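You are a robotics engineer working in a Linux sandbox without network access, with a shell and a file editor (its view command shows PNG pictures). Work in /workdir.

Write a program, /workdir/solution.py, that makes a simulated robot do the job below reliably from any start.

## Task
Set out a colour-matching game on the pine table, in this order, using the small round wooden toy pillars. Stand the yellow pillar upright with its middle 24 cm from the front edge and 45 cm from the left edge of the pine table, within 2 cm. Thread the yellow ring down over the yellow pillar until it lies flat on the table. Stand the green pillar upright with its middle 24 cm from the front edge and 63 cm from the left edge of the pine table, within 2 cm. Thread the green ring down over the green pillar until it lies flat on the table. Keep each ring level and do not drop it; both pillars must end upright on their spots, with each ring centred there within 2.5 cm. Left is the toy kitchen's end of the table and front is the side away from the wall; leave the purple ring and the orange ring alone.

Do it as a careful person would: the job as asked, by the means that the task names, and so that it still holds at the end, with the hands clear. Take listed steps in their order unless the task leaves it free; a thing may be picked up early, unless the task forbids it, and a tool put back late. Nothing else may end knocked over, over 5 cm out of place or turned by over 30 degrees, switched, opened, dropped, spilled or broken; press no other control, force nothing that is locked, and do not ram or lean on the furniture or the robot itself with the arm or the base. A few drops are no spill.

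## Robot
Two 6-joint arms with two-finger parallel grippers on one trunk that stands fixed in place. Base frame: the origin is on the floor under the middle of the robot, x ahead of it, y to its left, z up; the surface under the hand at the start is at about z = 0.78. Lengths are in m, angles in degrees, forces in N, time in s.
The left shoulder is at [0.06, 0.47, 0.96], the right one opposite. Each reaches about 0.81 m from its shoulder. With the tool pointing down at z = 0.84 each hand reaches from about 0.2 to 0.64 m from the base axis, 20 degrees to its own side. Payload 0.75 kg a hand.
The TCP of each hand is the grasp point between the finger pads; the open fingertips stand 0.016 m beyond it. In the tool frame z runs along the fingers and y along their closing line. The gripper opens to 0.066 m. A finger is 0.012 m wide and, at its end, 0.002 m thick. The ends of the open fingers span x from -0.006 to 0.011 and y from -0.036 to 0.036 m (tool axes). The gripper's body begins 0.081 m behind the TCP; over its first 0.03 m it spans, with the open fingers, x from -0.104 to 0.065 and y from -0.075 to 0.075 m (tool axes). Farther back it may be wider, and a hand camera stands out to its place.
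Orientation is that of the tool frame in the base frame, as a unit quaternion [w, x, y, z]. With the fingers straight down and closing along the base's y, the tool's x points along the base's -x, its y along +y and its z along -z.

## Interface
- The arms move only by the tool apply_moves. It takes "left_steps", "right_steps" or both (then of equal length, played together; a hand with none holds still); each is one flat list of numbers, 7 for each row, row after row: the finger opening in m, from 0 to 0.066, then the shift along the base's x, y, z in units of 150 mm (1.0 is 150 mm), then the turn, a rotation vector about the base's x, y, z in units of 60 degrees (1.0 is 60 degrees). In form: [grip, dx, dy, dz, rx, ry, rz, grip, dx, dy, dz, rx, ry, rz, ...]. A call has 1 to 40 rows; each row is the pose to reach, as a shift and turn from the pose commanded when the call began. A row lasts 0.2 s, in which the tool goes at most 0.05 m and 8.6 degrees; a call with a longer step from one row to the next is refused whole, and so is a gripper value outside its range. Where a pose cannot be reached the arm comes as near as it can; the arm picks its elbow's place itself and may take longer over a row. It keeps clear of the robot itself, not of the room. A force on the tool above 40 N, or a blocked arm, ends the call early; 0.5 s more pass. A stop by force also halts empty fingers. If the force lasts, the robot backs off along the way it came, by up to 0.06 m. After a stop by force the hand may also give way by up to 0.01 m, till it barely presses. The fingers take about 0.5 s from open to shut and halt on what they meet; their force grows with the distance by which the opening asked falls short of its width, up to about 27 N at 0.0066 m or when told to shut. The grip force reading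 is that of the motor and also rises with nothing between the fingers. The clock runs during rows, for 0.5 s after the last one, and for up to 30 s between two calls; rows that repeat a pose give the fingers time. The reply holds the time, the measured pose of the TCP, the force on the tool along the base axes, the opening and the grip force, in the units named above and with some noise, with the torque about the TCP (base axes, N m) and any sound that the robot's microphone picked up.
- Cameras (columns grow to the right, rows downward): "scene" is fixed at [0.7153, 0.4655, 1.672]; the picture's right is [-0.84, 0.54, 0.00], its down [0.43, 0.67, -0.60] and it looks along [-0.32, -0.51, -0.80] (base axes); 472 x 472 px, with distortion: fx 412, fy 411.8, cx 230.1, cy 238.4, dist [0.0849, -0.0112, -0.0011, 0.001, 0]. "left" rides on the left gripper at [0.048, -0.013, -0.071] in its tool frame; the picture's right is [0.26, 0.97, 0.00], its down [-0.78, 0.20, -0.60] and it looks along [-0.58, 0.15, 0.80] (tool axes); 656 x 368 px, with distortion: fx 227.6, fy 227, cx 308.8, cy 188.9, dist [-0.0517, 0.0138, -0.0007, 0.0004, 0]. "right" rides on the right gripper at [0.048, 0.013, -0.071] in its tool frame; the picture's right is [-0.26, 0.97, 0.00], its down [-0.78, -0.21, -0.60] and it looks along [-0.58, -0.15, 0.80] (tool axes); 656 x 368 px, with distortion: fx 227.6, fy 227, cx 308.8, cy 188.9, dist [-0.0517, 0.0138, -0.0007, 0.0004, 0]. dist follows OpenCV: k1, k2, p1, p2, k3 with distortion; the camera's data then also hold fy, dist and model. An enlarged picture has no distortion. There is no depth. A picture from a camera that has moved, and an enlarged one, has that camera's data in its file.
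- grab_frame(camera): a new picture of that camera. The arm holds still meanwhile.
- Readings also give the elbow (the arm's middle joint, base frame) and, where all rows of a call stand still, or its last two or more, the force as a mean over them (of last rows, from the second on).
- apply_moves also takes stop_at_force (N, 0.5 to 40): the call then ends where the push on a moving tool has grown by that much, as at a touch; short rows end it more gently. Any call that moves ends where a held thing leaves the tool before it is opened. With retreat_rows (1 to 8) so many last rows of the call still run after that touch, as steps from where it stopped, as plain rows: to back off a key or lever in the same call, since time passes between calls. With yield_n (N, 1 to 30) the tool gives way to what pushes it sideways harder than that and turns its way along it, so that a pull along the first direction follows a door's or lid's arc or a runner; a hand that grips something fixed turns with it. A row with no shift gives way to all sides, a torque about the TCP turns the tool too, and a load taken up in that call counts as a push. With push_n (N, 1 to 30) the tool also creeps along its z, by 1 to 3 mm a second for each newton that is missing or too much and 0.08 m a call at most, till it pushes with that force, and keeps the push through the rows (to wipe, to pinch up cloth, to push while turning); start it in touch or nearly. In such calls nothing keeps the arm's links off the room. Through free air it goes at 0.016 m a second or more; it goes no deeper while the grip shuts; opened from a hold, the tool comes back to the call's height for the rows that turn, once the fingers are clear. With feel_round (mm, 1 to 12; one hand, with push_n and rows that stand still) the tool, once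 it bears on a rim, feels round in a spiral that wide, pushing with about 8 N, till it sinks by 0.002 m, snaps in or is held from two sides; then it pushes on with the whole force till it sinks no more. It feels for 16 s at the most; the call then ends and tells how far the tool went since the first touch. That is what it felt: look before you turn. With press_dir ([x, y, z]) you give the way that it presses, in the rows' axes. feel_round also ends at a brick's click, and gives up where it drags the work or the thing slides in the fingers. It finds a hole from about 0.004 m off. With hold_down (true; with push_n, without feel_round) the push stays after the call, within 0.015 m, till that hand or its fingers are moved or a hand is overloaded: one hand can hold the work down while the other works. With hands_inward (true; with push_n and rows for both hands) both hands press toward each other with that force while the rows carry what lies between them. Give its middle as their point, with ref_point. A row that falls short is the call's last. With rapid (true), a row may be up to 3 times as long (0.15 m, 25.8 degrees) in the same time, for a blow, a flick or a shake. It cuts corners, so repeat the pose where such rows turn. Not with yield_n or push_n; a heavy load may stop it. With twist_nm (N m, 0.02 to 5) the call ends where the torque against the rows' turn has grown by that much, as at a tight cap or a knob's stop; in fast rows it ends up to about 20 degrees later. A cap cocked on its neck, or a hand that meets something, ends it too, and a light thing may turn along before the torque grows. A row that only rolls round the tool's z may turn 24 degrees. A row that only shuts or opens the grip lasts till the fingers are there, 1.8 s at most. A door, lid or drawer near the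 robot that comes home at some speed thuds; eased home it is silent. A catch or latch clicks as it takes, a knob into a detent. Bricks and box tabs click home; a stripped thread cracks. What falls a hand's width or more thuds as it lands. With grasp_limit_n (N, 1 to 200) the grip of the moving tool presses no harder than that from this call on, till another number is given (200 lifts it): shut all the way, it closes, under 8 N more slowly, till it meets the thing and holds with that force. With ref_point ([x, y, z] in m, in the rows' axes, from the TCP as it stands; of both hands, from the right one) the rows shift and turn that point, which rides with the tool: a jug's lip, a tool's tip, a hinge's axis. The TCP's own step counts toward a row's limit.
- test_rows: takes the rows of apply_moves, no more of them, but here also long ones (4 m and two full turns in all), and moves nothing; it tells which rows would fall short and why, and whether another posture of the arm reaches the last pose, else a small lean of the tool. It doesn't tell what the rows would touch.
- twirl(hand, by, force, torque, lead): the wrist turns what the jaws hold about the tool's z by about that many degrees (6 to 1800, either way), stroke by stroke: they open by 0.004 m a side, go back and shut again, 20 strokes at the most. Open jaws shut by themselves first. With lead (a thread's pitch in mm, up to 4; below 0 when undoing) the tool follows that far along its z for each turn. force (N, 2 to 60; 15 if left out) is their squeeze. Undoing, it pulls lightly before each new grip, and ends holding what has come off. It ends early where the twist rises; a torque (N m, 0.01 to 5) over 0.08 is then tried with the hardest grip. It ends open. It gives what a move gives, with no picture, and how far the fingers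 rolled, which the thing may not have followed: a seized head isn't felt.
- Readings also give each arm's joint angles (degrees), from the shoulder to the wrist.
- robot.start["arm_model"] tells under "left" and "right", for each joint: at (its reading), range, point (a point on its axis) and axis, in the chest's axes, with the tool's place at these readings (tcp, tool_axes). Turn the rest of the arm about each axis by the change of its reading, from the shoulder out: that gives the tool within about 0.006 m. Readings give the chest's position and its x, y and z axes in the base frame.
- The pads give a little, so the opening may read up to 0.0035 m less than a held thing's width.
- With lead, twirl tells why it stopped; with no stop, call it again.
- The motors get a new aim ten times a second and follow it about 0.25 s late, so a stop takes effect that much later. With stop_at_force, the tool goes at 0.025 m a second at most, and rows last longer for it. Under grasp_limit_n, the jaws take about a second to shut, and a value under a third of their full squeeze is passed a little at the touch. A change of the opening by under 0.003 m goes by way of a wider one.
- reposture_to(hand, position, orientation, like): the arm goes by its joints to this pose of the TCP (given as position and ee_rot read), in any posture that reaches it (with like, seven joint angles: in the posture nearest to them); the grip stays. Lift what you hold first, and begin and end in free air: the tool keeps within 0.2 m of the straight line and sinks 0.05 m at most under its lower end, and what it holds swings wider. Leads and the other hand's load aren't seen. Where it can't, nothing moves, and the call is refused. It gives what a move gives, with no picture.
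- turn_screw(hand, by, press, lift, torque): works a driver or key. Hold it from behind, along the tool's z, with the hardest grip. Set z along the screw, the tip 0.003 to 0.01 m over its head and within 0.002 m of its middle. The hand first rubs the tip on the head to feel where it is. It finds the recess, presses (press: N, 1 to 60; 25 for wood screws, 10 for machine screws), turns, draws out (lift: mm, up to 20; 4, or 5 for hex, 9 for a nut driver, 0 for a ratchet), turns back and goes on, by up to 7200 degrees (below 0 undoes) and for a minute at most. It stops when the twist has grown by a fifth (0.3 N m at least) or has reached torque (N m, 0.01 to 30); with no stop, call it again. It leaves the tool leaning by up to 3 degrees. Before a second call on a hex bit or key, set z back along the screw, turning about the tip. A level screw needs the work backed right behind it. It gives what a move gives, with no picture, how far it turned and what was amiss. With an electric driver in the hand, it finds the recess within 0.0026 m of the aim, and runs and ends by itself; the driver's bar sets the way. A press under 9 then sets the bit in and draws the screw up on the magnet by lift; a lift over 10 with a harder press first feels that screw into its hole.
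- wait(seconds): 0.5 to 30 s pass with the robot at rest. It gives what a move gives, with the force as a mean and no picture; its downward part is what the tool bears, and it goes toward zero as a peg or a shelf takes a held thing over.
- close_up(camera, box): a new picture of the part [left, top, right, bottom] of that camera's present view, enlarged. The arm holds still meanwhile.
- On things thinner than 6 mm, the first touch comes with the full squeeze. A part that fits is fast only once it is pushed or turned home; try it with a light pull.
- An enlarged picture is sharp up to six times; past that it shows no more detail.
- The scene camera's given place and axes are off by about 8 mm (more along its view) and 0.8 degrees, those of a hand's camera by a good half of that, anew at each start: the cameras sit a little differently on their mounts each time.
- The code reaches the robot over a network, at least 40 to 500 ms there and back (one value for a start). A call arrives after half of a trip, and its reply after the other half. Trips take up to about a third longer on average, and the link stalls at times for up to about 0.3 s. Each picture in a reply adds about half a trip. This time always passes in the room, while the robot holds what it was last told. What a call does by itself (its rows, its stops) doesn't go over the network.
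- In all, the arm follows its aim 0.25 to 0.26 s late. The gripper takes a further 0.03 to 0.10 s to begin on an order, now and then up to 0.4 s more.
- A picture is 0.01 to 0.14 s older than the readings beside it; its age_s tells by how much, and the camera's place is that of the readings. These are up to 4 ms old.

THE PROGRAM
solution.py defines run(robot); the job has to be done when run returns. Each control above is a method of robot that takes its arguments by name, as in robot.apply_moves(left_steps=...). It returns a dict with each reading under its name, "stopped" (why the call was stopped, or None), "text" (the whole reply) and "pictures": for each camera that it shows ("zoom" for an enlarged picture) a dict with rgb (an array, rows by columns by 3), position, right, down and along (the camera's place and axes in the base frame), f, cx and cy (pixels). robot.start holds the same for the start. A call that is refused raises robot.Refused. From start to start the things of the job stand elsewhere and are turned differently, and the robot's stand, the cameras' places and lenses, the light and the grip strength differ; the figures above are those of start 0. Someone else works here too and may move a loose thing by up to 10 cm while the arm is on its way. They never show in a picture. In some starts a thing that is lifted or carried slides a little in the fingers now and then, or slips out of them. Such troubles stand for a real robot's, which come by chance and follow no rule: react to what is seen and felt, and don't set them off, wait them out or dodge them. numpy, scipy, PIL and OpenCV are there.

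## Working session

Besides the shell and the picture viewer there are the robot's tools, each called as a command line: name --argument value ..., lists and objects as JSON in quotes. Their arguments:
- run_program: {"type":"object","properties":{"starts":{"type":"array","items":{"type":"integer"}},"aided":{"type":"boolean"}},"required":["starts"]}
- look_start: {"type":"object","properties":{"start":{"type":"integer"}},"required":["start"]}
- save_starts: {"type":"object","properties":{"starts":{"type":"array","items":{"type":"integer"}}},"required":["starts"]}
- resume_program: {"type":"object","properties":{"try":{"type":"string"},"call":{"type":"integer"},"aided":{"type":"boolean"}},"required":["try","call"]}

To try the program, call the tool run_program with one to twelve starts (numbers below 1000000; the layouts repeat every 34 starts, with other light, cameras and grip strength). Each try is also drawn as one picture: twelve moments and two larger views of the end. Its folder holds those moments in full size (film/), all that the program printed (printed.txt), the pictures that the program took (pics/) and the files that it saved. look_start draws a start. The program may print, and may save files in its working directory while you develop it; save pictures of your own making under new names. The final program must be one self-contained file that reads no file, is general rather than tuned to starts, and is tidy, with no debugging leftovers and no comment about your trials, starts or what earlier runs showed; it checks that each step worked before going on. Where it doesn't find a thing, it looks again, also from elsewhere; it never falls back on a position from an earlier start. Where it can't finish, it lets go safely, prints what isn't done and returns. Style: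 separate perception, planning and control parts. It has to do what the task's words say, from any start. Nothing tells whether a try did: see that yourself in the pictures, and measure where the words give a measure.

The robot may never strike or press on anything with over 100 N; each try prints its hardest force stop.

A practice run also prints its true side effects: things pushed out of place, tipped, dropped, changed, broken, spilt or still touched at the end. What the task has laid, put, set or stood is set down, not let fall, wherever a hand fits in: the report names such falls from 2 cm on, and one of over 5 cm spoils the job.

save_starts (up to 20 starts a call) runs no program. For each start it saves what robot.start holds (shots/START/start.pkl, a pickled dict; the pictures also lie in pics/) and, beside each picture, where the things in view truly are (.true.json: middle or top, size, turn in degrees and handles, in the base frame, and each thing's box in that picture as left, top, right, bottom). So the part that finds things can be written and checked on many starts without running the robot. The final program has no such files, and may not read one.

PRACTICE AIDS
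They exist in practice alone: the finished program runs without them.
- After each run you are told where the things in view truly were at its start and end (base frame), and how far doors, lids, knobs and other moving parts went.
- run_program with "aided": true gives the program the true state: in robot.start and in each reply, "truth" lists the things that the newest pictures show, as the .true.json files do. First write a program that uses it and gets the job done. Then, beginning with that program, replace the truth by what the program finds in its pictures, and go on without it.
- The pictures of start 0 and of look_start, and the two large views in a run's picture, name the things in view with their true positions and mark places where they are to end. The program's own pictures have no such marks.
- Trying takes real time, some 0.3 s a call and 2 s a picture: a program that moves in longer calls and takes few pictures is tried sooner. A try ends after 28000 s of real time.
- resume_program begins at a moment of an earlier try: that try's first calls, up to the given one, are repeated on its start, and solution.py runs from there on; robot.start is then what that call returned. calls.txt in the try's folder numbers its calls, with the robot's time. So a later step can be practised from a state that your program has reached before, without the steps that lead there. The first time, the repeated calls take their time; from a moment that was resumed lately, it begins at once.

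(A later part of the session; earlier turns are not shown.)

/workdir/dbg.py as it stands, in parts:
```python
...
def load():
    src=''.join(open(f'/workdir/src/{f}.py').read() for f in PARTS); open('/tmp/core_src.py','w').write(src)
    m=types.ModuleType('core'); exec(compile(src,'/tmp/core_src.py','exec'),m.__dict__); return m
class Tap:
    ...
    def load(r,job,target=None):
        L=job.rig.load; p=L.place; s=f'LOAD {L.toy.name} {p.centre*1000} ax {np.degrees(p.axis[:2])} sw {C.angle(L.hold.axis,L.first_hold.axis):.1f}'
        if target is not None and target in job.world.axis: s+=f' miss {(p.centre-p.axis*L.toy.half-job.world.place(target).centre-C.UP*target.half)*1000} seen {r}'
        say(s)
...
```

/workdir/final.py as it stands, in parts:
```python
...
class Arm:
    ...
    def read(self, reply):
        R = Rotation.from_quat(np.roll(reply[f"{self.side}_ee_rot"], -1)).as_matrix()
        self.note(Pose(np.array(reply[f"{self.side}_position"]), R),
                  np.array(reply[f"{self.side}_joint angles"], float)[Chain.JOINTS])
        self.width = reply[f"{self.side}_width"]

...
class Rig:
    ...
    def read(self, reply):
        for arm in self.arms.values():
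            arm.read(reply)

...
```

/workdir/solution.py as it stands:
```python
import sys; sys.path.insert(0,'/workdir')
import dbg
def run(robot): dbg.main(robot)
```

run_program --starts '[35,40,43,44,45,46,47,48,49,50]' --aided true

```text
start 35: the program ran to its end; ended at 371 s after 204 calls; force stops 0; side effects: none; picture: runs/043_start35/film.png
truly, at the start (base frame, m): toy pillar middle [0.278, 0.057, 0.81], turned 170.0 degrees; pine table top [0.47, -0.245, 0.78], turned -90.0 degrees; stacking ring middle [0.305, 0.22, 0.793], turned -160.0 degrees; toy pillar middle [0.266, 0.007, 0.81], turned 92.0 degrees; stacking ring middle [0.381, -0.191, 0.793], turned -79.0 degrees; letter block X middle [0.373, -0.35, 0.799], turned -90.0 degrees; letter block V middle [0.442, -0.333, 0.799], turned -90.0 degrees; board book middle [0.533, -0.3, 0.788], turned -90.0 degrees; letter block Y middle [0.393, -0.43, 0.799], turned -90.0 degrees; letter block W middle [0.273, -0.43, 0.799], turned -90.0 degrees
truly, at the end (base frame, m): toy pillar middle [0.475, 0.115, 0.81], turned -145.0 degrees; pine table top [0.47, -0.245, 0.78], turned -90.0 degrees; stacking ring middle [0.475, 0.115, 0.793], turned -143.0 degrees; toy pillar middle [0.482, -0.062, 0.81], turned 79.0 degrees; stacking ring middle [0.482, -0.062, 0.793], turned -83.0 degrees; letter block W middle [0.273, -0.43, 0.799], turned -90.0 degrees; letter block X middle [0.373, -0.35, 0.799], turned -90.0 degrees; letter block Y middle [0.393, -0.43, 0.799], turned -90.0 degrees; letter block V middle [0.442, -0.333, 0.799], turned -90.0 degrees; board book middle [0.313, -0.56, 0.788], turned -84.0 degrees; board book middle [0.533, -0.3, 0.788], turned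 -90.0 degrees; wax crayon middle [0.6, -0.52, 0.786], turned -87.0 degrees; wax crayon middle [0.59, -0.55, 0.786], turned -92.0 degrees; wax crayon middle [0.58, -0.58, 0.786], turned -83.0 degrees; wax crayon middle [0.57, -0.61, 0.786], turned -87.0 degrees; wax crayon middle [0.56, -0.64, 0.786], turned -87.0 degrees
Setback: the yellow ring is not where it was.
dips h+ hhhX(1.4)h+ calls 205 time 371.0 cpu 38

start 40: the program ran to its end; ended at 296 s after 179 calls; force stops 0; side effects: none; picture: runs/043_start40/film.png
truly, at the start (base frame, m): toy pillar middle [0.255, 0.153, 0.81], turned 150.0 degrees; pine table top [0.42, -0.195, 0.78], turned -90.0 degrees; stacking ring middle [0.346, 0.335, 0.793], turned -101.0 degrees; toy pillar middle [0.25, 0.049, 0.81], turned 143.0 degrees; stacking ring middle [0.368, -0.112, 0.793], turned 6.0 degrees; letter block V middle [0.408, -0.283, 0.799], turned -90.0 degrees; board book middle [0.499, -0.25, 0.788], turned -90.0 degrees; letter block X middle [0.339, -0.3, 0.799], turned -90.0 degrees; letter block Y middle [0.359, -0.38, 0.799], turned -90.0 degrees; toy car middle [0.63, 0.51, 0.802], turned -60.0 degrees; letter block E middle [0.729, 0.003, 0.803], turned -95.0 degrees; toy van middle [0.691, 0.391, 0.802], turned -110.0 degrees; letter block I middle [0.729, -0.056, 0.803], turned -92.0 degrees; letter block A middle [0.729, 0.064, 0.803], turned -87.0 degrees; letter block W middle [0.239, -0.38, 0.799], turned -90.0 degrees; letter block M middle [0.729, -0.109, 0.803], turned -90.0 degrees
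truly, at the end (base frame, m): toy pillar middle [0.429, 0.162, 0.81], turned 119.0 degrees; pine table top [0.42, -0.195, 0.78], turned -90.0 degrees; stacking ring middle [0.43, 0.161, 0.793], turned -122.0 degrees; toy pillar middle [0.429, -0.006, 0.81], turned 114.0 degrees; stacking ring middle [0.43, -0.006, 0.793], turned 22.0 degrees; letter block W middle [0.239, -0.38, 0.799], turned -90.0 degrees; letter block Y middle [0.359, -0.38, 0.799], turned -90.0 degrees; letter block X middle [0.339, -0.3, 0.799], turned -90.0 degrees; board book middle [0.279, -0.51, 0.788], turned -84.0 degrees; letter block V middle [0.408, -0.283, 0.799], turned -90.0 degrees; board book middle [0.499, -0.25, 0.788], turned -90.0 degrees; wax crayon middle [0.55, -0.47, 0.786], turned -87.0 degrees; wax crayon middle [0.54, -0.5, 0.786], turned -92.0 degrees; wax crayon middle [0.53, -0.53, 0.786], turned -83.0 degrees; wax crayon middle [0.52, -0.56, 0.786], turned -87.0 degrees; wax crayon middle [0.51, -0.59, 0.786], turned -87.0 degrees
dips hX(-0.4)h+ h+ calls 180 time 295.4 cpu 34

start 43: the program ran to its end; ended at 271 s after 168 calls; force stops 0; side effects: none; picture: runs/043_start43/film.png
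truly, at the start (base frame, m): toy pillar middle [0.36, 0.069, 0.81], turned 94.0 degrees; pine table top [0.47, -0.245, 0.78], turned -90.0 degrees; stacking ring middle [0.35, 0.222, 0.793], turned -109.0 degrees; toy pillar middle [0.365, 0.015, 0.81], turned -134.0 degrees; stacking ring middle [0.306, -0.166, 0.793], turned -47.0 degrees; letter block X middle [0.453, -0.35, 0.799], turned -90.0 degrees; letter block V middle [0.522, -0.333, 0.799], turned -90.0 degrees; letter block W middle [0.353, -0.43, 0.799], turned -90.0 degrees
truly, at the end (base frame, m): toy pillar middle [0.475, 0.114, 0.81], turned 108.0 degrees; pine table top [0.47, -0.245, 0.78], turned -90.0 degrees; stacking ring middle [0.476, 0.113, 0.793], turned -110.0 degrees; toy pillar middle [0.482, -0.061, 0.81], turned -153.0 degrees; stacking ring middle [0.481, -0.061, 0.793], turned -72.0 degrees; letter block W middle [0.353, -0.43, 0.799], turned -90.0 degrees; letter block X middle [0.453, -0.35, 0.799], turned -90.0 degrees; letter block Y middle [0.473, -0.43, 0.799], turned -90.0 degrees; board book middle [0.393, -0.56, 0.788], turned -84.0 degrees; letter block V middle [0.522, -0.333, 0.799], turned -90.0 degrees; wax crayon middle [0.6, -0.52, 0.786], turned -87.0 degrees; board book middle [0.613, -0.3, 0.788], turned -90.0 degrees; wax crayon middle [0.59, -0.55, 0.786], turned -92.0 degrees; wax crayon middle [0.58, -0.58, 0.786], turned -83.0 degrees; wax crayon middle [0.57, -0.61, 0.786], turned -87.0 degrees; wax crayon middle [0.56, -0.64, 0.786], turned -87.0 degrees
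dips hh+ hh+ calls 169 time 271.2 cpu 27

start 44: the program ran to its end; ended at 272 s after 184 calls; force stops 0; side effects: none; picture: runs/043_start44/film.png
truly, at the start (base frame, m): toy pillar middle [0.383, 0.074, 0.81], turned -11.0 degrees; pine table top [0.47, -0.295, 0.78], turned -90.0 degrees; stacking ring middle [0.326, 0.186, 0.793], turned 41.0 degrees; toy pillar middle [0.369, -0.023, 0.81], turned -70.0 degrees; stacking ring middle [0.331, -0.198, 0.793], turned -147.0 degrees; letter block X middle [0.465, -0.4, 0.799], turned -90.0 degrees; letter block V middle [0.535, -0.383, 0.799], turned -90.0 degrees; letter block W middle [0.365, -0.48, 0.799], turned -90.0 degrees; board book middle [0.625, -0.35, 0.788], turned -90.0 degrees; letter block Y middle [0.485, -0.48, 0.799], turned -90.0 degrees
truly, at the end (base frame, m): toy pillar middle [0.477, 0.071, 0.81], turned -12.0 degrees; pine table top [0.47, -0.295, 0.78], turned -90.0 degrees; stacking ring middle [0.477, 0.07, 0.793], turned 42.0 degrees; toy pillar middle [0.479, -0.108, 0.81], turned -88.0 degrees; stacking ring middle [0.479, -0.107, 0.793], turned -144.0 degrees; letter block W middle [0.365, -0.48, 0.799], turned -90.0 degrees; letter block X middle [0.465, -0.4, 0.799], turned -90.0 degrees; letter block Y middle [0.485, -0.48, 0.799], turned -90.0 degrees; letter block V middle [0.535, -0.383, 0.799], turned -90.0 degrees; board book middle [0.405, -0.61, 0.788], turned -84.0 degrees; board book middle [0.625, -0.35, 0.788], turned -90.0 degrees; wax crayon middle [0.6, -0.57, 0.786], turned -87.0 degrees; wax crayon middle [0.59, -0.6, 0.786], turned -92.0 degrees; toy car middle [0.679, 0.41, 0.802], turned -60.0 degrees; wax crayon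 middle [0.58, -0.63, 0.786], turned -83.0 degrees; wax crayon middle [0.57, -0.66, 0.786], turned -87.0 degrees
dips h+ hhX(-0.2)h+ calls 185 time 271.5 cpu 30

start 45: the program ran to its end; ended at 303 s after 207 calls; force stops 0; side effects: none; picture: runs/043_start45/film.png
truly, at the start (base frame, m): toy pillar middle [0.364, 0.106, 0.81], turned 127.0 degrees; pine table top [0.47, -0.245, 0.78], turned -90.0 degrees; stacking ring middle [0.336, 0.247, 0.793], turned 158.0 degrees; toy pillar middle [0.372, 0.016, 0.81], turned 150.0 degrees; stacking ring middle [0.331, -0.213, 0.793], turned 76.0 degrees; letter block X middle [0.457, -0.35, 0.799], turned -90.0 degrees; letter block V middle [0.527, -0.333, 0.799], turned -90.0 degrees; letter block W middle [0.357, -0.43, 0.799], turned -90.0 degrees; board book middle [0.617, -0.3, 0.788], turned -90.0 degrees; letter block Y middle [0.477, -0.43, 0.799], turned -90.0 degrees
truly, at the end (base frame, m): toy pillar middle [0.479, 0.116, 0.81], turned 126.0 degrees; pine table top [0.47, -0.245, 0.78], turned -90.0 degrees; stacking ring middle [0.479, 0.115, 0.793], turned 108.0 degrees; toy pillar middle [0.478, -0.061, 0.81], turned 129.0 degrees; stacking ring middle [0.478, -0.062, 0.793], turned 73.0 degrees; letter block W middle [0.357, -0.43, 0.799], turned -90.0 degrees; letter block X middle [0.457, -0.35, 0.799], turned -90.0 degrees; letter block Y middle [0.477, -0.43, 0.799], turned -90.0 degrees; board book middle [0.397, -0.56, 0.788], turned -84.0 degrees; letter block V middle [0.527, -0.333, 0.799], turned -90.0 degrees; wax crayon middle [0.6, -0.52, 0.786], turned -87.0 degrees; board book middle [0.617, -0.3, 0.788], turned -90.0 degrees; wax crayon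 middle [0.59, -0.55, 0.786], turned -92.0 degrees; wax crayon middle [0.58, -0.58, 0.786], turned -83.0 degrees; wax crayon middle [0.57, -0.61, 0.786], turned -87.0 degrees; wax crayon middle [0.56, -0.64, 0.786], turned -87.0 degrees
dips h+ hhhhhhX(0.0)hhh+ calls 208 time 303.0 cpu 34

start 46: the program ran to its end; ended at 239 s after 176 calls; force stops 0; side effects: none; picture: runs/043_start46/film.png
truly, at the start (base frame, m): toy pillar middle [0.268, 0.12, 0.81], turned -90.0 degrees; pine table top [0.47, -0.245, 0.78], turned -90.0 degrees; stacking ring middle [0.341, 0.126, 0.793], turned -177.0 degrees; toy pillar middle [0.273, 0.031, 0.81], turned -104.0 degrees; stacking ring middle [0.369, -0.208, 0.793], turned 29.0 degrees; letter block X middle [0.368, -0.35, 0.799], turned -90.0 degrees; letter block V middle [0.437, -0.333, 0.799], turned -90.0 degrees; board book middle [0.528, -0.3, 0.788], turned -90.0 degrees; letter block Y middle [0.388, -0.43, 0.799], turned -90.0 degrees; letter block W middle [0.268, -0.43, 0.799], turned -90.0 degrees
truly, at the end (base frame, m): toy pillar middle [0.474, 0.118, 0.81], turned -59.0 degrees; pine table top [0.47, -0.245, 0.78], turned -90.0 degrees; stacking ring middle [0.473, 0.117, 0.793], turned 180.0 degrees; toy pillar middle [0.481, -0.055, 0.81], turned -116.0 degrees; stacking ring middle [0.481, -0.055, 0.793], turned 32.0 degrees; letter block W middle [0.268, -0.43, 0.799], turned -90.0 degrees; letter block X middle [0.368, -0.35, 0.799], turned -90.0 degrees; letter block Y middle [0.388, -0.43, 0.799], turned -90.0 degrees; letter block V middle [0.437, -0.333, 0.799], turned -90.0 degrees; board book middle [0.308, -0.56, 0.788], turned -84.0 degrees; board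 book middle [0.528, -0.3, 0.788], turned -90.0 degrees; wax crayon middle [0.6, -0.52, 0.786], turned -87.0 degrees; wax crayon middle [0.59, -0.55, 0.786], turned -92.0 degrees; wax crayon middle [0.58, -0.58, 0.786], turned -83.0 degrees; wax crayon middle [0.57, -0.61, 0.786], turned -87.0 degrees; wax crayon middle [0.56, -0.64, 0.786], turned -87.0 degrees
dips h+ hhhh+ calls 177 time 239.3 cpu 31

start 47: the program ran to its end; ended at 266 s after 177 calls; force stops 0; side effects: none; picture: runs/043_start47/film.png
truly, at the start (base frame, m): toy pillar middle [0.295, 0.106, 0.81], turned 116.0 degrees; pine table top [0.42, -0.245, 0.78], turned -90.0 degrees; stacking ring middle [0.424, 0.214, 0.793], turned -99.0 degrees; toy pillar middle [0.314, -0.003, 0.81], turned 157.0 degrees; stacking ring middle [0.294, -0.189, 0.793], turned 152.0 degrees; letter block X middle [0.397, -0.35, 0.799], turned -90.0 degrees; letter block V middle [0.467, -0.333, 0.799], turned -90.0 degrees; board book middle [0.557, -0.3, 0.788], turned -90.0 degrees; letter block W middle [0.297, -0.43, 0.799], turned -90.0 degrees; letter block Y middle [0.417, -0.43, 0.799], turned -90.0 degrees; toy van middle [0.691, 0.341, 0.802], turned -110.0 degrees; toy car middle [0.629, 0.46, 0.802], turned -60.0 degrees
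truly, at the end (base frame, m): toy pillar middle [0.431, 0.115, 0.81], turned 100.0 degrees; pine table top [0.42, -0.245, 0.78], turned -90.0 degrees; stacking ring middle [0.431, 0.114, 0.793], turned -116.0 degrees; toy pillar middle [0.431, -0.06, 0.81], turned 140.0 degrees; stacking ring middle [0.432, -0.06, 0.793], turned 151.0 degrees; letter block W middle [0.297, -0.43, 0.799], turned -90.0 degrees; letter block X middle [0.397, -0.35, 0.799], turned -90.0 degrees; letter block Y middle [0.417, -0.43, 0.799], turned -90.0 degrees; letter block V middle [0.467, -0.333, 0.799], turned -90.0 degrees; board book middle [0.337, -0.56, 0.788], turned -84.0 degrees; board book middle [0.557, -0.3, 0.788], turned -90.0 degrees; wax crayon middle [0.55, -0.52, 0.786], turned -87.0 degrees; wax crayon middle [0.54, -0.55, 0.786], turned -92.0 degrees; wax crayon middle [0.53, -0.58, 0.786], turned -83.0 degrees; wax crayon middle [0.52, -0.61, 0.786], turned -87.0 degrees; wax crayon middle [0.51, -0.64, 0.786], turned -87.0 degrees
dips hX(-0.2)hh+ hh+ calls 178 time 265.6 cpu 28

start 48: the program ran to its end; ended at 325 s after 196 calls; force stops 0; side effects: none; picture: runs/043_start48/film.png
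truly, at the start (base frame, m): toy pillar middle [0.377, 0.039, 0.81], turned -5.0 degrees; pine table top [0.47, -0.295, 0.78], turned -90.0 degrees; stacking ring middle [0.353, 0.191, 0.793], turned -163.0 degrees; toy pillar middle [0.361, -0.027, 0.81], turned -50.0 degrees; stacking ring middle [0.352, -0.176, 0.793], turned 50.0 degrees
truly, at the end (base frame, m): toy pillar middle [0.477, 0.066, 0.81], turned 12.0 degrees; pine table top [0.47, -0.295, 0.78], turned -90.0 degrees; stacking ring middle [0.478, 0.066, 0.793], turned -175.0 degrees; toy pillar middle [0.482, -0.112, 0.81], turned -67.0 degrees; stacking ring middle [0.482, -0.111, 0.793], turned 51.0 degrees; letter block W middle [0.374, -0.48, 0.799], turned -90.0 degrees; letter block X middle [0.474, -0.4, 0.799], turned -90.0 degrees; letter block Y middle [0.494, -0.48, 0.799], turned -90.0 degrees; letter block V middle [0.544, -0.383, 0.799], turned -90.0 degrees; board book middle [0.414, -0.61, 0.788], turned -84.0 degrees; board book middle [0.634, -0.35, 0.788], turned -90.0 degrees; wax crayon middle [0.6, -0.57, 0.786], turned -87.0 degrees; wax crayon middle [0.59, -0.6, 0.786], turned -92.0 degrees; wax crayon middle [0.58, -0.63, 0.786], turned -83.0 degrees; toy car middle [0.679, 0.41, 0.802], turned -60.0 degrees; wax crayon middle [0.57, -0.66, 0.786], turned -87.0 degrees
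dips hh+ hhhX(-0.0)hh+ calls 197 time 325.2 cpu 30

start 49: the program ran to its end; ended at 226 s after 163 calls; force stops 0; side effects: none; picture: runs/043_start49/film.png
truly, at the start (base frame, m): toy pillar middle [0.282, 0.076, 0.81], turned 83.0 degrees; pine table top [0.47, -0.245, 0.78], turned -90.0 degrees; stacking ring middle [0.367, 0.322, 0.793], turned -38.0 degrees; toy pillar middle [0.3, -0.002, 0.81], turned 90.0 degrees; stacking ring middle [0.372, -0.212, 0.793], turned -180.0 degrees; letter block X middle [0.38, -0.35, 0.799], turned -90.0 degrees; letter block V middle [0.45, -0.333, 0.799], turned -90.0 degrees; letter block W middle [0.28, -0.43, 0.799], turned -90.0 degrees; board book middle [0.54, -0.3, 0.788], turned -90.0 degrees; letter block Y middle [0.4, -0.43, 0.799], turned -90.0 degrees
truly, at the end (base frame, m): toy pillar middle [0.475, 0.117, 0.81], turned 113.0 degrees; pine table top [0.47, -0.245, 0.78], turned -90.0 degrees; stacking ring middle [0.476, 0.117, 0.793], turned -40.0 degrees; toy pillar middle [0.477, -0.056, 0.81], turned 81.0 degrees; stacking ring middle [0.478, -0.057, 0.793], turned -178.0 degrees; letter block W middle [0.28, -0.43, 0.799], turned -90.0 degrees; letter block X middle [0.38, -0.35, 0.799], turned -90.0 degrees; letter block Y middle [0.4, -0.43, 0.799], turned -90.0 degrees; letter block V middle [0.45, -0.333, 0.799], turned -90.0 degrees; board book middle [0.32, -0.56, 0.788], turned -84.0 degrees; board book middle [0.54, -0.3, 0.788], turned -90.0 degrees; wax crayon middle [0.6, -0.52, 0.786], turned -87.0 degrees; wax crayon middle [0.59, -0.55, 0.786], turned -92.0 degrees; wax crayon middle [0.58, -0.58, 0.786], turned -83.0 degrees; wax crayon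 middle [0.57, -0.61, 0.786], turned -87.0 degrees; wax crayon middle [0.56, -0.64, 0.786], turned -87.0 degrees
dips h+ hh+ calls 164 time 226.3 cpu 29

start 50: the program ran to its end; ended at 348 s after 240 calls; force stops 0; side effects: none; picture: runs/043_start50/film.png
truly, at the start (base frame, m): toy pillar middle [0.355, 0.055, 0.81], turned -58.0 degrees; pine table top [0.47, -0.295, 0.78], turned -90.0 degrees; stacking ring middle [0.329, 0.156, 0.793], turned 26.0 degrees; toy pillar middle [0.361, -0.056, 0.81], turned 163.0 degrees; stacking ring middle [0.34, -0.299, 0.793], turned -16.0 degrees; letter block X middle [0.462, -0.4, 0.799], turned -90.0 degrees; letter block V middle [0.532, -0.383, 0.799], turned -90.0 degrees; letter block W middle [0.362, -0.48, 0.799], turned -90.0 degrees
truly, at the end (base frame, m): toy pillar middle [0.476, 0.064, 0.81], turned -44.0 degrees; pine table top [0.47, -0.295, 0.78], turned -90.0 degrees; stacking ring middle [0.476, 0.063, 0.793], turned 25.0 degrees; toy pillar middle [0.479, -0.111, 0.81], turned 150.0 degrees; stacking ring middle [0.48, -0.111, 0.793], turned -9.0 degrees; letter block W middle [0.362, -0.48, 0.799], turned -90.0 degrees; letter block X middle [0.462, -0.4, 0.799], turned -90.0 degrees; letter block Y middle [0.482, -0.48, 0.799], turned -90.0 degrees; letter block V middle [0.532, -0.383, 0.799], turned -90.0 degrees; board book middle [0.402, -0.61, 0.788], turned -84.0 degrees; board book middle [0.622, -0.35, 0.788], turned -90.0 degrees; wax crayon middle [0.6, -0.57, 0.786], turned -87.0 degrees; wax crayon middle [0.59, -0.6, 0.786], turned -92.0 degrees; wax crayon middle [0.58, -0.63, 0.786], turned -83.0 degrees; toy car middle [0.679, 0.41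, 0.802], turned -60.0 degrees; wax crayon middle [0.57, -0.66, 0.786], turned -87.0 degrees
dips h+ hhhhX(0.2)hhhhX(-0.2)hhhhhX(0.3)hhhhh+ calls 241 time 347.9 cpu 40
```

```bash
cd /workdir && rm -rf src_v8 && cp -r src src_v8 && cat build.sh && sh build.sh && wc -l final.py && grep -n "DBG" final.py; python -c "import final" && cp final.py solution.py && echo built
```

```text
# builds the final one-file program
python3 - <<'PY'
parts='p0_head p1_perception p2_estimation p3_planning p4_control p5_job'.split()
s='\n\n\n'.join(open(f'/workdir/src/{p}.py').read().strip('\n') for p in parts)+'\n'
s=''.join(l for l in s.splitlines(True) if 'DBG' not in l)
open('/workdir/final.py','w').write(s)
compile(s,'final','exec'); print(len(s.splitlines()),'lines; longest',max(map(len,s.splitlines())))
PY
1820 lines; longest 119
1820 final.py
built
```

run_program --starts '[151,152,153,154,155,156,157,158,159,160]'

```text
start 151: the program ran to its end; ended at 294 s after 166 calls; force stops 0; side effects: none; picture: runs/044_start151/film.png
truly, at the start (base frame, m): toy pillar middle [0.282, 0.076, 0.81], turned 83.0 degrees; pine table top [0.47, -0.245, 0.78], turned -90.0 degrees; stacking ring middle [0.367, 0.322, 0.793], turned -38.0 degrees; toy pillar middle [0.3, -0.002, 0.81], turned 90.0 degrees; stacking ring middle [0.372, -0.212, 0.793], turned -180.0 degrees; letter block X middle [0.38, -0.35, 0.799], turned -90.0 degrees; letter block V middle [0.45, -0.333, 0.799], turned -90.0 degrees; board book middle [0.54, -0.3, 0.788], turned -90.0 degrees; letter block W middle [0.28, -0.43, 0.799], turned -90.0 degrees; letter block Y middle [0.4, -0.43, 0.799], turned -90.0 degrees
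truly, at the end (base frame, m): toy pillar middle [0.473, 0.119, 0.81], turned 112.0 degrees; pine table top [0.47, -0.245, 0.78], turned -90.0 degrees; stacking ring middle [0.473, 0.118, 0.793], turned -42.0 degrees; toy pillar middle [0.478, -0.056, 0.81], turned 76.0 degrees; stacking ring middle [0.478, -0.057, 0.793], turned 177.0 degrees; letter block W middle [0.28, -0.43, 0.799], turned -90.0 degrees; letter block X middle [0.38, -0.35, 0.799], turned -90.0 degrees; letter block Y middle [0.4, -0.43, 0.799], turned -90.0 degrees; letter block V middle [0.45, -0.333, 0.799], turned -90.0 degrees; board book middle [0.32, -0.56, 0.788], turned -84.0 degrees; board book middle [0.54, -0.3, 0.788], turned -90.0 degrees; wax crayon middle [0.6, -0.52, 0.786], turned -87.0 degrees; wax crayon middle [0.59, -0.55, 0.786], turned -92.0 degrees; wax crayon middle [0.58, -0.58, 0.786], turned -83.0 degrees; wax crayon middle [0.57, -0.61, 0.786], turned -87.0 degrees; wax crayon middle [0.56, -0.64, 0.786], turned -87.0 degrees

start 152: the program ran to its end; ended at 236 s after 167 calls; force stops 0; side effects: none; picture: runs/044_start152/film.png
truly, at the start (base frame, m): toy pillar middle [0.355, 0.055, 0.81], turned -58.0 degrees; pine table top [0.47, -0.295, 0.78], turned -90.0 degrees; stacking ring middle [0.329, 0.156, 0.793], turned 26.0 degrees; toy pillar middle [0.361, -0.056, 0.81], turned 163.0 degrees; stacking ring middle [0.34, -0.299, 0.793], turned -16.0 degrees; letter block X middle [0.462, -0.4, 0.799], turned -90.0 degrees
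truly, at the end (base frame, m): toy pillar middle [0.474, 0.072, 0.81], turned -44.0 degrees; pine table top [0.47, -0.295, 0.78], turned -90.0 degrees; stacking ring middle [0.474, 0.071, 0.793], turned 27.0 degrees; toy pillar middle [0.478, -0.108, 0.81], turned 149.0 degrees; stacking ring middle [0.479, -0.108, 0.793], turned -20.0 degrees; letter block W middle [0.362, -0.48, 0.799], turned -90.0 degrees; letter block X middle [0.462, -0.4, 0.799], turned -90.0 degrees; letter block Y middle [0.482, -0.48, 0.799], turned -90.0 degrees; letter block V middle [0.532, -0.383, 0.799], turned -90.0 degrees; board book middle [0.402, -0.61, 0.788], turned -84.0 degrees; board book middle [0.622, -0.35, 0.788], turned -90.0 degrees; wax crayon middle [0.6, -0.57, 0.786], turned -87.0 degrees; wax crayon middle [0.59, -0.6, 0.786], turned -92.0 degrees; toy car middle [0.679, 0.41, 0.802], turned -60.0 degrees; wax crayon middle [0.58, -0.63, 0.786], turned -83.0 degrees; wax crayon middle [0.57, -0.66, 0.786], turned -87.0 degrees

start 153: the program ran to its end; ended at 308 s after 204 calls; force stops 0; side effects: none; picture: runs/044_start153/film.png
truly, at the start (base frame, m): toy pillar middle [0.354, 0.093, 0.81], turned 33.0 degrees; pine table top [0.47, -0.245, 0.78], turned -90.0 degrees; stacking ring middle [0.394, 0.375, 0.793], turned -40.0 degrees; toy pillar middle [0.357, -0.007, 0.81], turned -47.0 degrees; stacking ring middle [0.385, -0.204, 0.793], turned 132.0 degrees; letter block X middle [0.46, -0.35, 0.799], turned -90.0 degrees; letter block V middle [0.529, -0.333, 0.799], turned -90.0 degrees; letter block W middle [0.36, -0.43, 0.799], turned -90.0 degrees; board book middle [0.62, -0.3, 0.788], turned -90.0 degrees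; letter block Y middle [0.48, -0.43, 0.799], turned -90.0 degrees; toy van middle [0.741, 0.341, 0.802], turned -110.0 degrees
truly, at the end (base frame, m): toy pillar middle [0.478, 0.117, 0.81], turned 34.0 degrees; pine table top [0.47, -0.245, 0.78], turned -90.0 degrees; stacking ring middle [0.478, 0.116, 0.793], turned -54.0 degrees; toy pillar middle [0.48, -0.057, 0.81], turned -57.0 degrees; stacking ring middle [0.481, -0.056, 0.793], turned 134.0 degrees; letter block W middle [0.36, -0.43, 0.799], turned -90.0 degrees; letter block X middle [0.46, -0.35, 0.799], turned -90.0 degrees; letter block Y middle [0.48, -0.43, 0.799], turned -90.0 degrees; board book middle [0.4, -0.56, 0.788], turned -84.0 degrees; letter block V middle [0.529, -0.333, 0.799], turned -90.0 degrees; wax crayon middle [0.6, -0.52, 0.786], turned -87.0 degrees; wax crayon middle [0.59, -0.55, 0.786], turned -92.0 degrees; board book middle [0.62, -0.3, 0.788], turned -90.0 degrees; wax crayon middle [0.58, -0.58, 0.786], turned -83.0 degrees; wax crayon middle [0.57, -0.61, 0.786], turned -87.0 degrees; wax crayon middle [0.56, -0.64, 0.786], turned -87.0 degrees
Setback: the green ring is not where it was.

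start 154: the program ran to its end; ended at 258 s after 182 calls; force stops 0; side effects: none; picture: runs/044_start154/film.png
truly, at the start (base frame, m): toy pillar middle [0.328, 0.138, 0.81], turned -23.0 degrees; pine table top [0.42, -0.245, 0.78], turned -90.0 degrees; stacking ring middle [0.256, 0.267, 0.793], turned 77.0 degrees; toy pillar middle [0.324, 0.002, 0.81], turned -43.0 degrees; stacking ring middle [0.387, -0.243, 0.793], turned 59.0 degrees; letter block X middle [0.428, -0.35, 0.799], turned -90.0 degrees; letter block V middle [0.498, -0.333, 0.799], turned -90.0 degrees; letter block W middle [0.328, -0.43, 0.799], turned -90.0 degrees; board book middle [0.588, -0.3, 0.788], turned -90.0 degrees; letter block Y middle [0.448, -0.43, 0.799], turned -90.0 degrees; letter block M middle [0.729, -0.159, 0.803], turned -90.0 degrees; letter block I middle [0.729, -0.106, 0.803], turned -92.0 degrees; letter block R middle [0.729, -0.218, 0.803], turned -96.0 degrees
truly, at the end (base frame, m): toy pillar middle [0.425, 0.115, 0.81], turned 10.0 degrees; pine table top [0.42, -0.245, 0.78], turned -90.0 degrees; stacking ring middle [0.425, 0.114, 0.793], turned 135.0 degrees; toy pillar middle [0.43, -0.06, 0.81], turned -57.0 degrees; stacking ring middle [0.431, -0.059, 0.793], turned 71.0 degrees; letter block W middle [0.328, -0.43, 0.799], turned -90.0 degrees; letter block X middle [0.428, -0.35, 0.799], turned -90.0 degrees; letter block Y middle [0.448, -0.43, 0.799], turned -90.0 degrees; board book middle [0.368, -0.56, 0.788], turned -84.0 degrees; letter block V middle [0.498, -0.333, 0.799], turned -90.0 degrees; wax crayon middle [0.55, -0.52, 0.786], turned -87.0 degrees; wax crayon middle [0.54, -0.55,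 0.786], turned -92.0 degrees; wax crayon middle [0.53, -0.58, 0.786], turned -83.0 degrees; board book middle [0.588, -0.3, 0.788], turned -90.0 degrees; wax crayon middle [0.52, -0.61, 0.786], turned -87.0 degrees; wax crayon middle [0.51, -0.64, 0.786], turned -87.0 degrees

start 155: the program ran to its end; ended at 267 s after 176 calls; force stops 0; side effects: none; picture: runs/044_start155/film.png
truly, at the start (base frame, m): toy pillar middle [0.293, 0.021, 0.81], turned -80.0 degrees; pine table top [0.42, -0.295, 0.78], turned -90.0 degrees; stacking ring middle [0.352, 0.241, 0.793], turned 128.0 degrees; toy pillar middle [0.293, -0.055, 0.81], turned -25.0 degrees; stacking ring middle [0.272, -0.267, 0.793], turned -166.0 degrees; letter block X middle [0.402, -0.4, 0.799], turned -90.0 degrees; letter block V middle [0.471, -0.383, 0.799], turned -90.0 degrees; board book middle [0.562, -0.35, 0.788], turned -90.0 degrees; letter block W middle [0.302, -0.48, 0.799], turned -90.0 degrees; letter block Y middle [0.422, -0.48, 0.799], turned -90.0 degrees; letter block I middle [0.729, -0.156, 0.803], turned -92.0 degrees; letter block E middle [0.729, -0.097, 0.803], turned -95.0 degrees
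truly, at the end (base frame, m): toy pillar middle [0.428, 0.066, 0.81], turned -64.0 degrees; pine table top [0.42, -0.295, 0.78], turned -90.0 degrees; stacking ring middle [0.428, 0.065, 0.793], turned 131.0 degrees; toy pillar middle [0.432, -0.113, 0.81], turned -39.0 degrees; stacking ring middle [0.432, -0.113, 0.793], turned -180.0 degrees; letter block W middle [0.302, -0.48, 0.799], turned -90.0 degrees; letter block X middle [0.402, -0.4, 0.799], turned -90.0 degrees; letter block Y middle [0.422, -0.48, 0.799], turned -90.0 degrees; letter block V middle [0.471, -0.383, 0.799], turned -90.0 degrees; board book middle [0.342, -0.61, 0.788], turned -84.0 degrees; board book middle [0.562, -0.35, 0.788], turned -90.0 degrees; wax crayon middle [0.55, -0.57, 0.786], turned -87.0 degrees; wax crayon middle [0.54, -0.6, 0.786], turned -92.0 degrees; wax crayon middle [0.53, -0.63, 0.786], turned -83.0 degrees; toy car middle [0.629, 0.41, 0.802], turned -60.0 degrees; wax crayon middle [0.52, -0.66, 0.786], turned -87.0 degrees

start 156: the program ran to its end; ended at 378 s after 202 calls; force stops 0; side effects: none; picture: runs/044_start156/film.png
truly, at the start (base frame, m): toy pillar middle [0.297, 0.083, 0.81], turned -12.0 degrees; pine table top [0.47, -0.245, 0.78], turned -90.0 degrees; stacking ring middle [0.362, 0.375, 0.793], turned 152.0 degrees; toy pillar middle [0.294, -0.01, 0.81], turned 170.0 degrees; stacking ring middle [0.337, -0.137, 0.793], turned -77.0 degrees; letter block X middle [0.391, -0.35, 0.799], turned -90.0 degrees; letter block V middle [0.46, -0.333, 0.799], turned -90.0 degrees; board book middle [0.551, -0.3, 0.788], turned -90.0 degrees; letter block W middle [0.291, -0.43, 0.799], turned -90.0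 degrees; letter block Y middle [0.411, -0.43, 0.799], turned -90.0 degrees
truly, at the end (base frame, m): toy pillar middle [0.476, 0.116, 0.81], turned 17.0 degrees; pine table top [0.47, -0.245, 0.78], turned -90.0 degrees; stacking ring middle [0.476, 0.115, 0.793], turned 151.0 degrees; toy pillar middle [0.479, -0.059, 0.81], turned 160.0 degrees; stacking ring middle [0.48, -0.058, 0.793], turned -77.0 degrees; letter block W middle [0.291, -0.43, 0.799], turned -90.0 degrees; letter block X middle [0.391, -0.35, 0.799], turned -90.0 degrees; letter block Y middle [0.411, -0.43, 0.799], turned -90.0 degrees; letter block V middle [0.46, -0.333, 0.799], turned -90.0 degrees; board book middle [0.331, -0.56, 0.788], turned -84.0 degrees; board book middle [0.551, -0.3, 0.788], turned -90.0 degrees; wax crayon middle [0.6, -0.52, 0.786], turned -87.0 degrees; wax crayon middle [0.59, -0.55, 0.786], turned -92.0 degrees; wax crayon middle [0.58, -0.58, 0.786], turned -83.0 degrees; wax crayon middle [0.57, -0.61, 0.786], turned -87.0 degrees; wax crayon middle [0.56, -0.64, 0.786], turned -87.0 degrees

start 157: the program ran to its end; ended at 273 s after 181 calls; force stops 0; side effects: none; picture: runs/044_start157/film.png
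truly, at the start (base frame, m): toy pillar middle [0.325, 0.081, 0.81], turned 167.0 degrees; pine table top [0.42, -0.295, 0.78], turned -90.0 degrees; stacking ring middle [0.244, 0.179, 0.793], turned -9.0 degrees; toy pillar middle [0.329, -0.011, 0.81], turned -50.0 degrees; stacking ring middle [0.288, -0.259, 0.793], turned -12.0 degrees; letter block X middle [0.438, -0.4, 0.799], turned -90.0 degrees; letter block V middle [0.508, -0.383, 0.799], turned -90.0 degrees; board book middle [0.598, -0.35, 0.788], turned -90.0 degrees; letter block W middle [0.338, -0.48, 0.799], turned -90.0 degrees
truly, at the end (base frame, m): toy pillar middle [0.427, 0.067, 0.81], turned -175.0 degrees; pine table top [0.42, -0.295, 0.78], turned -90.0 degrees; stacking ring middle [0.427, 0.066, 0.793], turned 16.0 degrees; toy pillar middle [0.431, -0.109, 0.81], turned -67.0 degrees; stacking ring middle [0.432, -0.109, 0.793], turned -40.0 degrees; letter block W middle [0.338, -0.48, 0.799], turned -90.0 degrees; letter block X middle [0.438, -0.4, 0.799], turned -90.0 degrees; letter block Y middle [0.458, -0.48, 0.799], turned -90.0 degrees; letter block V middle [0.508, -0.383, 0.799], turned -90.0 degrees; board book middle [0.378, -0.61, 0.788], turned -84.0 degrees; board book middle [0.598, -0.35, 0.788], turned -90.0 degrees; wax crayon middle [0.55, -0.57, 0.786], turned -87.0 degrees; wax crayon middle [0.54, -0.6, 0.786], turned -92.0 degrees; toy car middle [0.629, 0.41, 0.802], turned -60.0 degrees; wax crayon middle [0.53, -0.63, 0.786], turned -83.0 degrees; wax crayon middle [0.52, -0.66, 0.786], turned -87.0 degrees

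start 158: the program ran to its end; ended at 356 s after 219 calls; force stops 0; side effects: none; picture: runs/044_start158/film.png
truly, at the start (base frame, m): toy pillar middle [0.324, 0.096, 0.81], turned 115.0 degrees; pine table top [0.42, -0.245, 0.78], turned -90.0 degrees; stacking ring middle [0.43, 0.304, 0.793], turned 91.0 degrees; toy pillar middle [0.33, -0.009, 0.81], turned 19.0 degrees; stacking ring middle [0.335, -0.246, 0.793], turned -88.0 degrees; letter block X middle [0.415, -0.35, 0.799], turned -90.0 degrees; letter block V middle [0.485, -0.333, 0.799], turned -90.0 degrees; letter block W middle [0.315, -0.43, 0.799], turned -90.0 degrees
truly, at the end (base frame, m): toy pillar middle [0.427, 0.116, 0.81], turned 145.0 degrees; pine table top [0.42, -0.245, 0.78], turned -90.0 degrees; stacking ring middle [0.428, 0.116, 0.793], turned 74.0 degrees; toy pillar middle [0.429, -0.058, 0.81], turned 5.0 degrees; stacking ring middle [0.43, -0.058, 0.793], turned -94.0 degrees; letter block W middle [0.315, -0.43, 0.799], turned -90.0 degrees; letter block X middle [0.415, -0.35, 0.799], turned -90.0 degrees; letter block Y middle [0.435, -0.43, 0.799], turned -90.0 degrees; board book middle [0.355, -0.56, 0.788], turned -84.0 degrees; letter block V middle [0.485, -0.333, 0.799], turned -90.0 degrees; wax crayon middle [0.55, -0.52, 0.786], turned -87.0 degrees; wax crayon middle [0.54, -0.55, 0.786], turned -92.0 degrees; board book middle [0.575, -0.3, 0.788], turned -90.0 degrees; wax crayon middle [0.53, -0.58, 0.786], turned -83.0 degrees; wax crayon middle [0.52, -0.61, 0.786], turned -87.0 degrees; wax crayon middle [0.51, -0.64, 0.786], turned -87.0 degrees

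start 159: the program ran to its end; ended at 305 s after 212 calls; force stops 0; side effects: none; picture: runs/044_start159/film.png
truly, at the start (base frame, m): toy pillar middle [0.307, 0.084, 0.81], turned -130.0 degrees; pine table top [0.42, -0.295, 0.78], turned -90.0 degrees; stacking ring middle [0.37, 0.283, 0.793], turned 21.0 degrees; toy pillar middle [0.302, -0.044, 0.81], turned 47.0 degrees; stacking ring middle [0.314, -0.246, 0.793], turned 123.0 degrees; letter block X middle [0.397, -0.4, 0.799], turned -90.0 degrees; letter block V middle [0.467, -0.383, 0.799], turned -90.0 degrees; board book middle [0.557, -0.35, 0.788], turned -90.0 degrees; letter block W middle [0.297, -0.48, 0.799], turned -90.0 degrees; letter block Y middle [0.417, -0.48, 0.799], turned -90.0 degrees; toy van middle [0.691, 0.291, 0.802], turned -110.0 degrees; letter block E middle [0.729, -0.097, 0.803], turned -95.0 degrees; letter block I middle [0.729, -0.156, 0.803], turned -92.0 degrees
truly, at the end (base frame, m): toy pillar middle [0.428, 0.063, 0.81], turned -97.0 degrees; pine table top [0.42, -0.295, 0.78], turned -90.0 degrees; stacking ring middle [0.429, 0.063, 0.793], turned 4.0 degrees; toy pillar middle [0.429, -0.111, 0.81], turned 32.0 degrees; stacking ring middle [0.428, -0.111, 0.793], turned 128.0 degrees; letter block W middle [0.297, -0.48, 0.799], turned -90.0 degrees; letter block X middle [0.397, -0.4, 0.799], turned -90.0 degrees; letter block Y middle [0.417, -0.48, 0.799], turned -90.0 degrees; letter block V middle [0.467, -0.383, 0.799], turned -90.0 degrees; board book middle [0.337, -0.61, 0.788], turned -84.0 degrees; board book middle [0.557, -0.35, 0.788], turned -90.0 degrees; wax crayon middle [0.55, -0.57, 0.786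], turned -87.0 degrees; wax crayon middle [0.54, -0.6, 0.786], turned -92.0 degrees; toy car middle [0.629, 0.41, 0.802], turned -60.0 degrees; wax crayon middle [0.53, -0.63, 0.786], turned -83.0 degrees; wax crayon middle [0.52, -0.66, 0.786], turned -87.0 degrees
Setback: the green ring is not where it was.

start 160: the program ran to its end; ended at 251 s after 170 calls; force stops 0; side effects: none; picture: runs/044_start160/film.png
truly, at the start (base frame, m): toy pillar middle [0.388, 0.043, 0.81], turned -165.0 degrees; pine table top [0.47, -0.295, 0.78], turned -90.0 degrees; stacking ring middle [0.489, 0.214, 0.793], turned -130.0 degrees; toy pillar middle [0.385, -0.011, 0.81], turned -172.0 degrees; stacking ring middle [0.293, -0.166, 0.793], turned 157.0 degrees; letter block X middle [0.469, -0.4, 0.799], turned -90.0 degrees; letter block V middle [0.539, -0.383, 0.799], turned -90.0 degrees; letter block W middle [0.369, -0.48, 0.799], turned -90.0 degrees; letter block Y middle [0.489, -0.48, 0.799], turned -90.0 degrees; board book middle [0.629, -0.35, 0.788], turned -90.0 degrees
truly, at the end (base frame, m): toy pillar middle [0.477, 0.068, 0.81], turned -148.0 degrees; pine table top [0.47, -0.295, 0.78], turned -90.0 degrees; stacking ring middle [0.477, 0.067, 0.793], turned -136.0 degrees; toy pillar middle [0.478, -0.109, 0.81], turned 177.0 degrees; stacking ring middle [0.478, -0.109, 0.793], turned 143.0 degrees; letter block W middle [0.369, -0.48, 0.799], turned -90.0 degrees; letter block X middle [0.469, -0.4, 0.799], turned -90.0 degrees; letter block Y middle [0.489, -0.48, 0.799], turned -90.0 degrees; letter block V middle [0.539, -0.383, 0.799], turned -90.0 degrees; board book middle [0.409, -0.61, 0.788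], turned -84.0 degrees; board book middle [0.629, -0.35, 0.788], turned -90.0 degrees; wax crayon middle [0.6, -0.57, 0.786], turned -87.0 degrees; wax crayon middle [0.59, -0.6, 0.786], turned -92.0 degrees; wax crayon middle [0.58, -0.63, 0.786], turned -83.0 degrees; toy car middle [0.679, 0.41, 0.802], turned -60.0 degrees; wax crayon middle [0.57, -0.66, 0.786], turned -87.0 degrees
```

View /workdir/runs/044_start159/film.png

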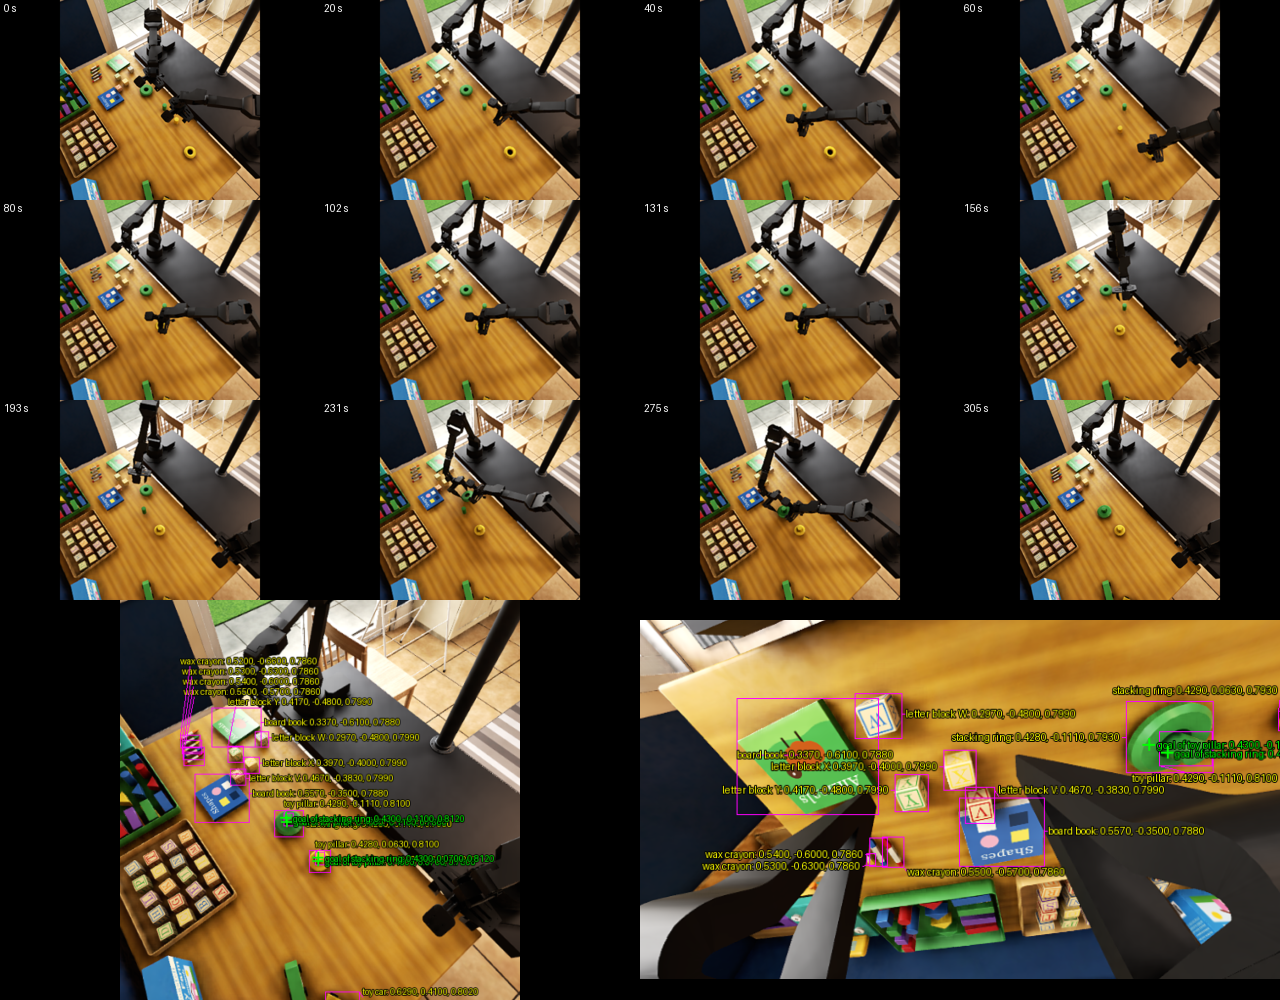

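```bash
cd /workdir && cp final.py good_044.py && cat > q29.py <<'EOF'
"""true tilts of rings and pillars over aided runs"""
import pickle,glob,sys,re,numpy as np
for pat in sys.argv[1:]:
  for d in sorted(glob.glob(f'runs/{pat}*')):
    log,_=pickle.load(open(d+'/log.pkl','rb'))
    phases=[(int(m[1]),m[2]) for m in re.finditer(r'\[(\d+) t\d+\] == (\w+)',open(d+'/trace.txt').read())]
    best={}
    for n,(name,k,rep) in enumerate(log):
        ph=([p for c,p in phases if c<n] or ['-'])[-1]
        for t in rep.get('truth') or []:
            if t['name'] in('toy pillar','stacking ring') and t['centre'][0]<.66 and 'tilt' in t:
                key='P' if t['name'][0]=='t' else 'Y' if t['size'][0]<.08 else 'G'
                best.setdefault(key,[]).append((t['tilt'],n,ph,t['centre'][2]))
    out=[]
    for key in 'YGP':
        L=sorted(best[key])[::-1]; byph={}
        for t,n,ph,z in L: byph.setdefault(ph,(t,n,z))
        out.append(key+' '+' '.join(f'{t}@{n}{ph[:5]}' for ph,(t,n,z) in list(byph.items())[:3] if t>3))
    print(d[5:],' | '.join(out))
EOF
python q29.py 040 041 042 043
```

```text
040_start12 Y  | G 5@157take 4@169start 4@158carry | P 
040_start17 Y  | G  | P 
040_start31 Y  | G 5@159lower 5@149start | P 
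040_start4 Y 11@66start 5@90let_g | G 6@221carry 4@254lower | P 
041_start10 Y  | G 5@133take | P 
041_start14 Y  | G 4@120start 4@117carry 4@116take | P 
041_start16 Y  | G 7@132start 7@128take | P 
041_start24 Y  | G 7@374start 4@358carry 4@357take | P 
041_start4 Y  | G 10@143take | P 
041_start5 Y  | G 4@143take | P 
042_start24 Y  | G 6@126carry 5@129start | P 
042_start34 Y  | G 4@125take | P 
042_start35 Y  | G  | P 
042_start36 Y  | G 4@190lower | P 
042_start37 Y 6@68start | G 9@156start 5@149take | P 
042_start40 Y  | G 14@116take 8@120start 5@117carry | P 
042_start41 Y  | G 5@153start 4@149take | P 
042_start42 Y  | G 5@156lower 4@135start | P 
043_start35 Y  | G 4@156start | P 
043_start40 Y  | G  | P 
043_start43 Y  | G  | P 
043_start44 Y  | G 5@152start | P 
043_start45 Y  | G 6@153start 4@193lower | P 
043_start46 Y  | G 5@156lower 4@132start 4@128take | P 
043_start47 Y  | G 5@135take | P 
043_start48 Y  | G 4@163start | P 
043_start49 Y  | G 4@131start | P 
043_start50 Y  | G 10@135take 7@177start 4@136carry | P 
```

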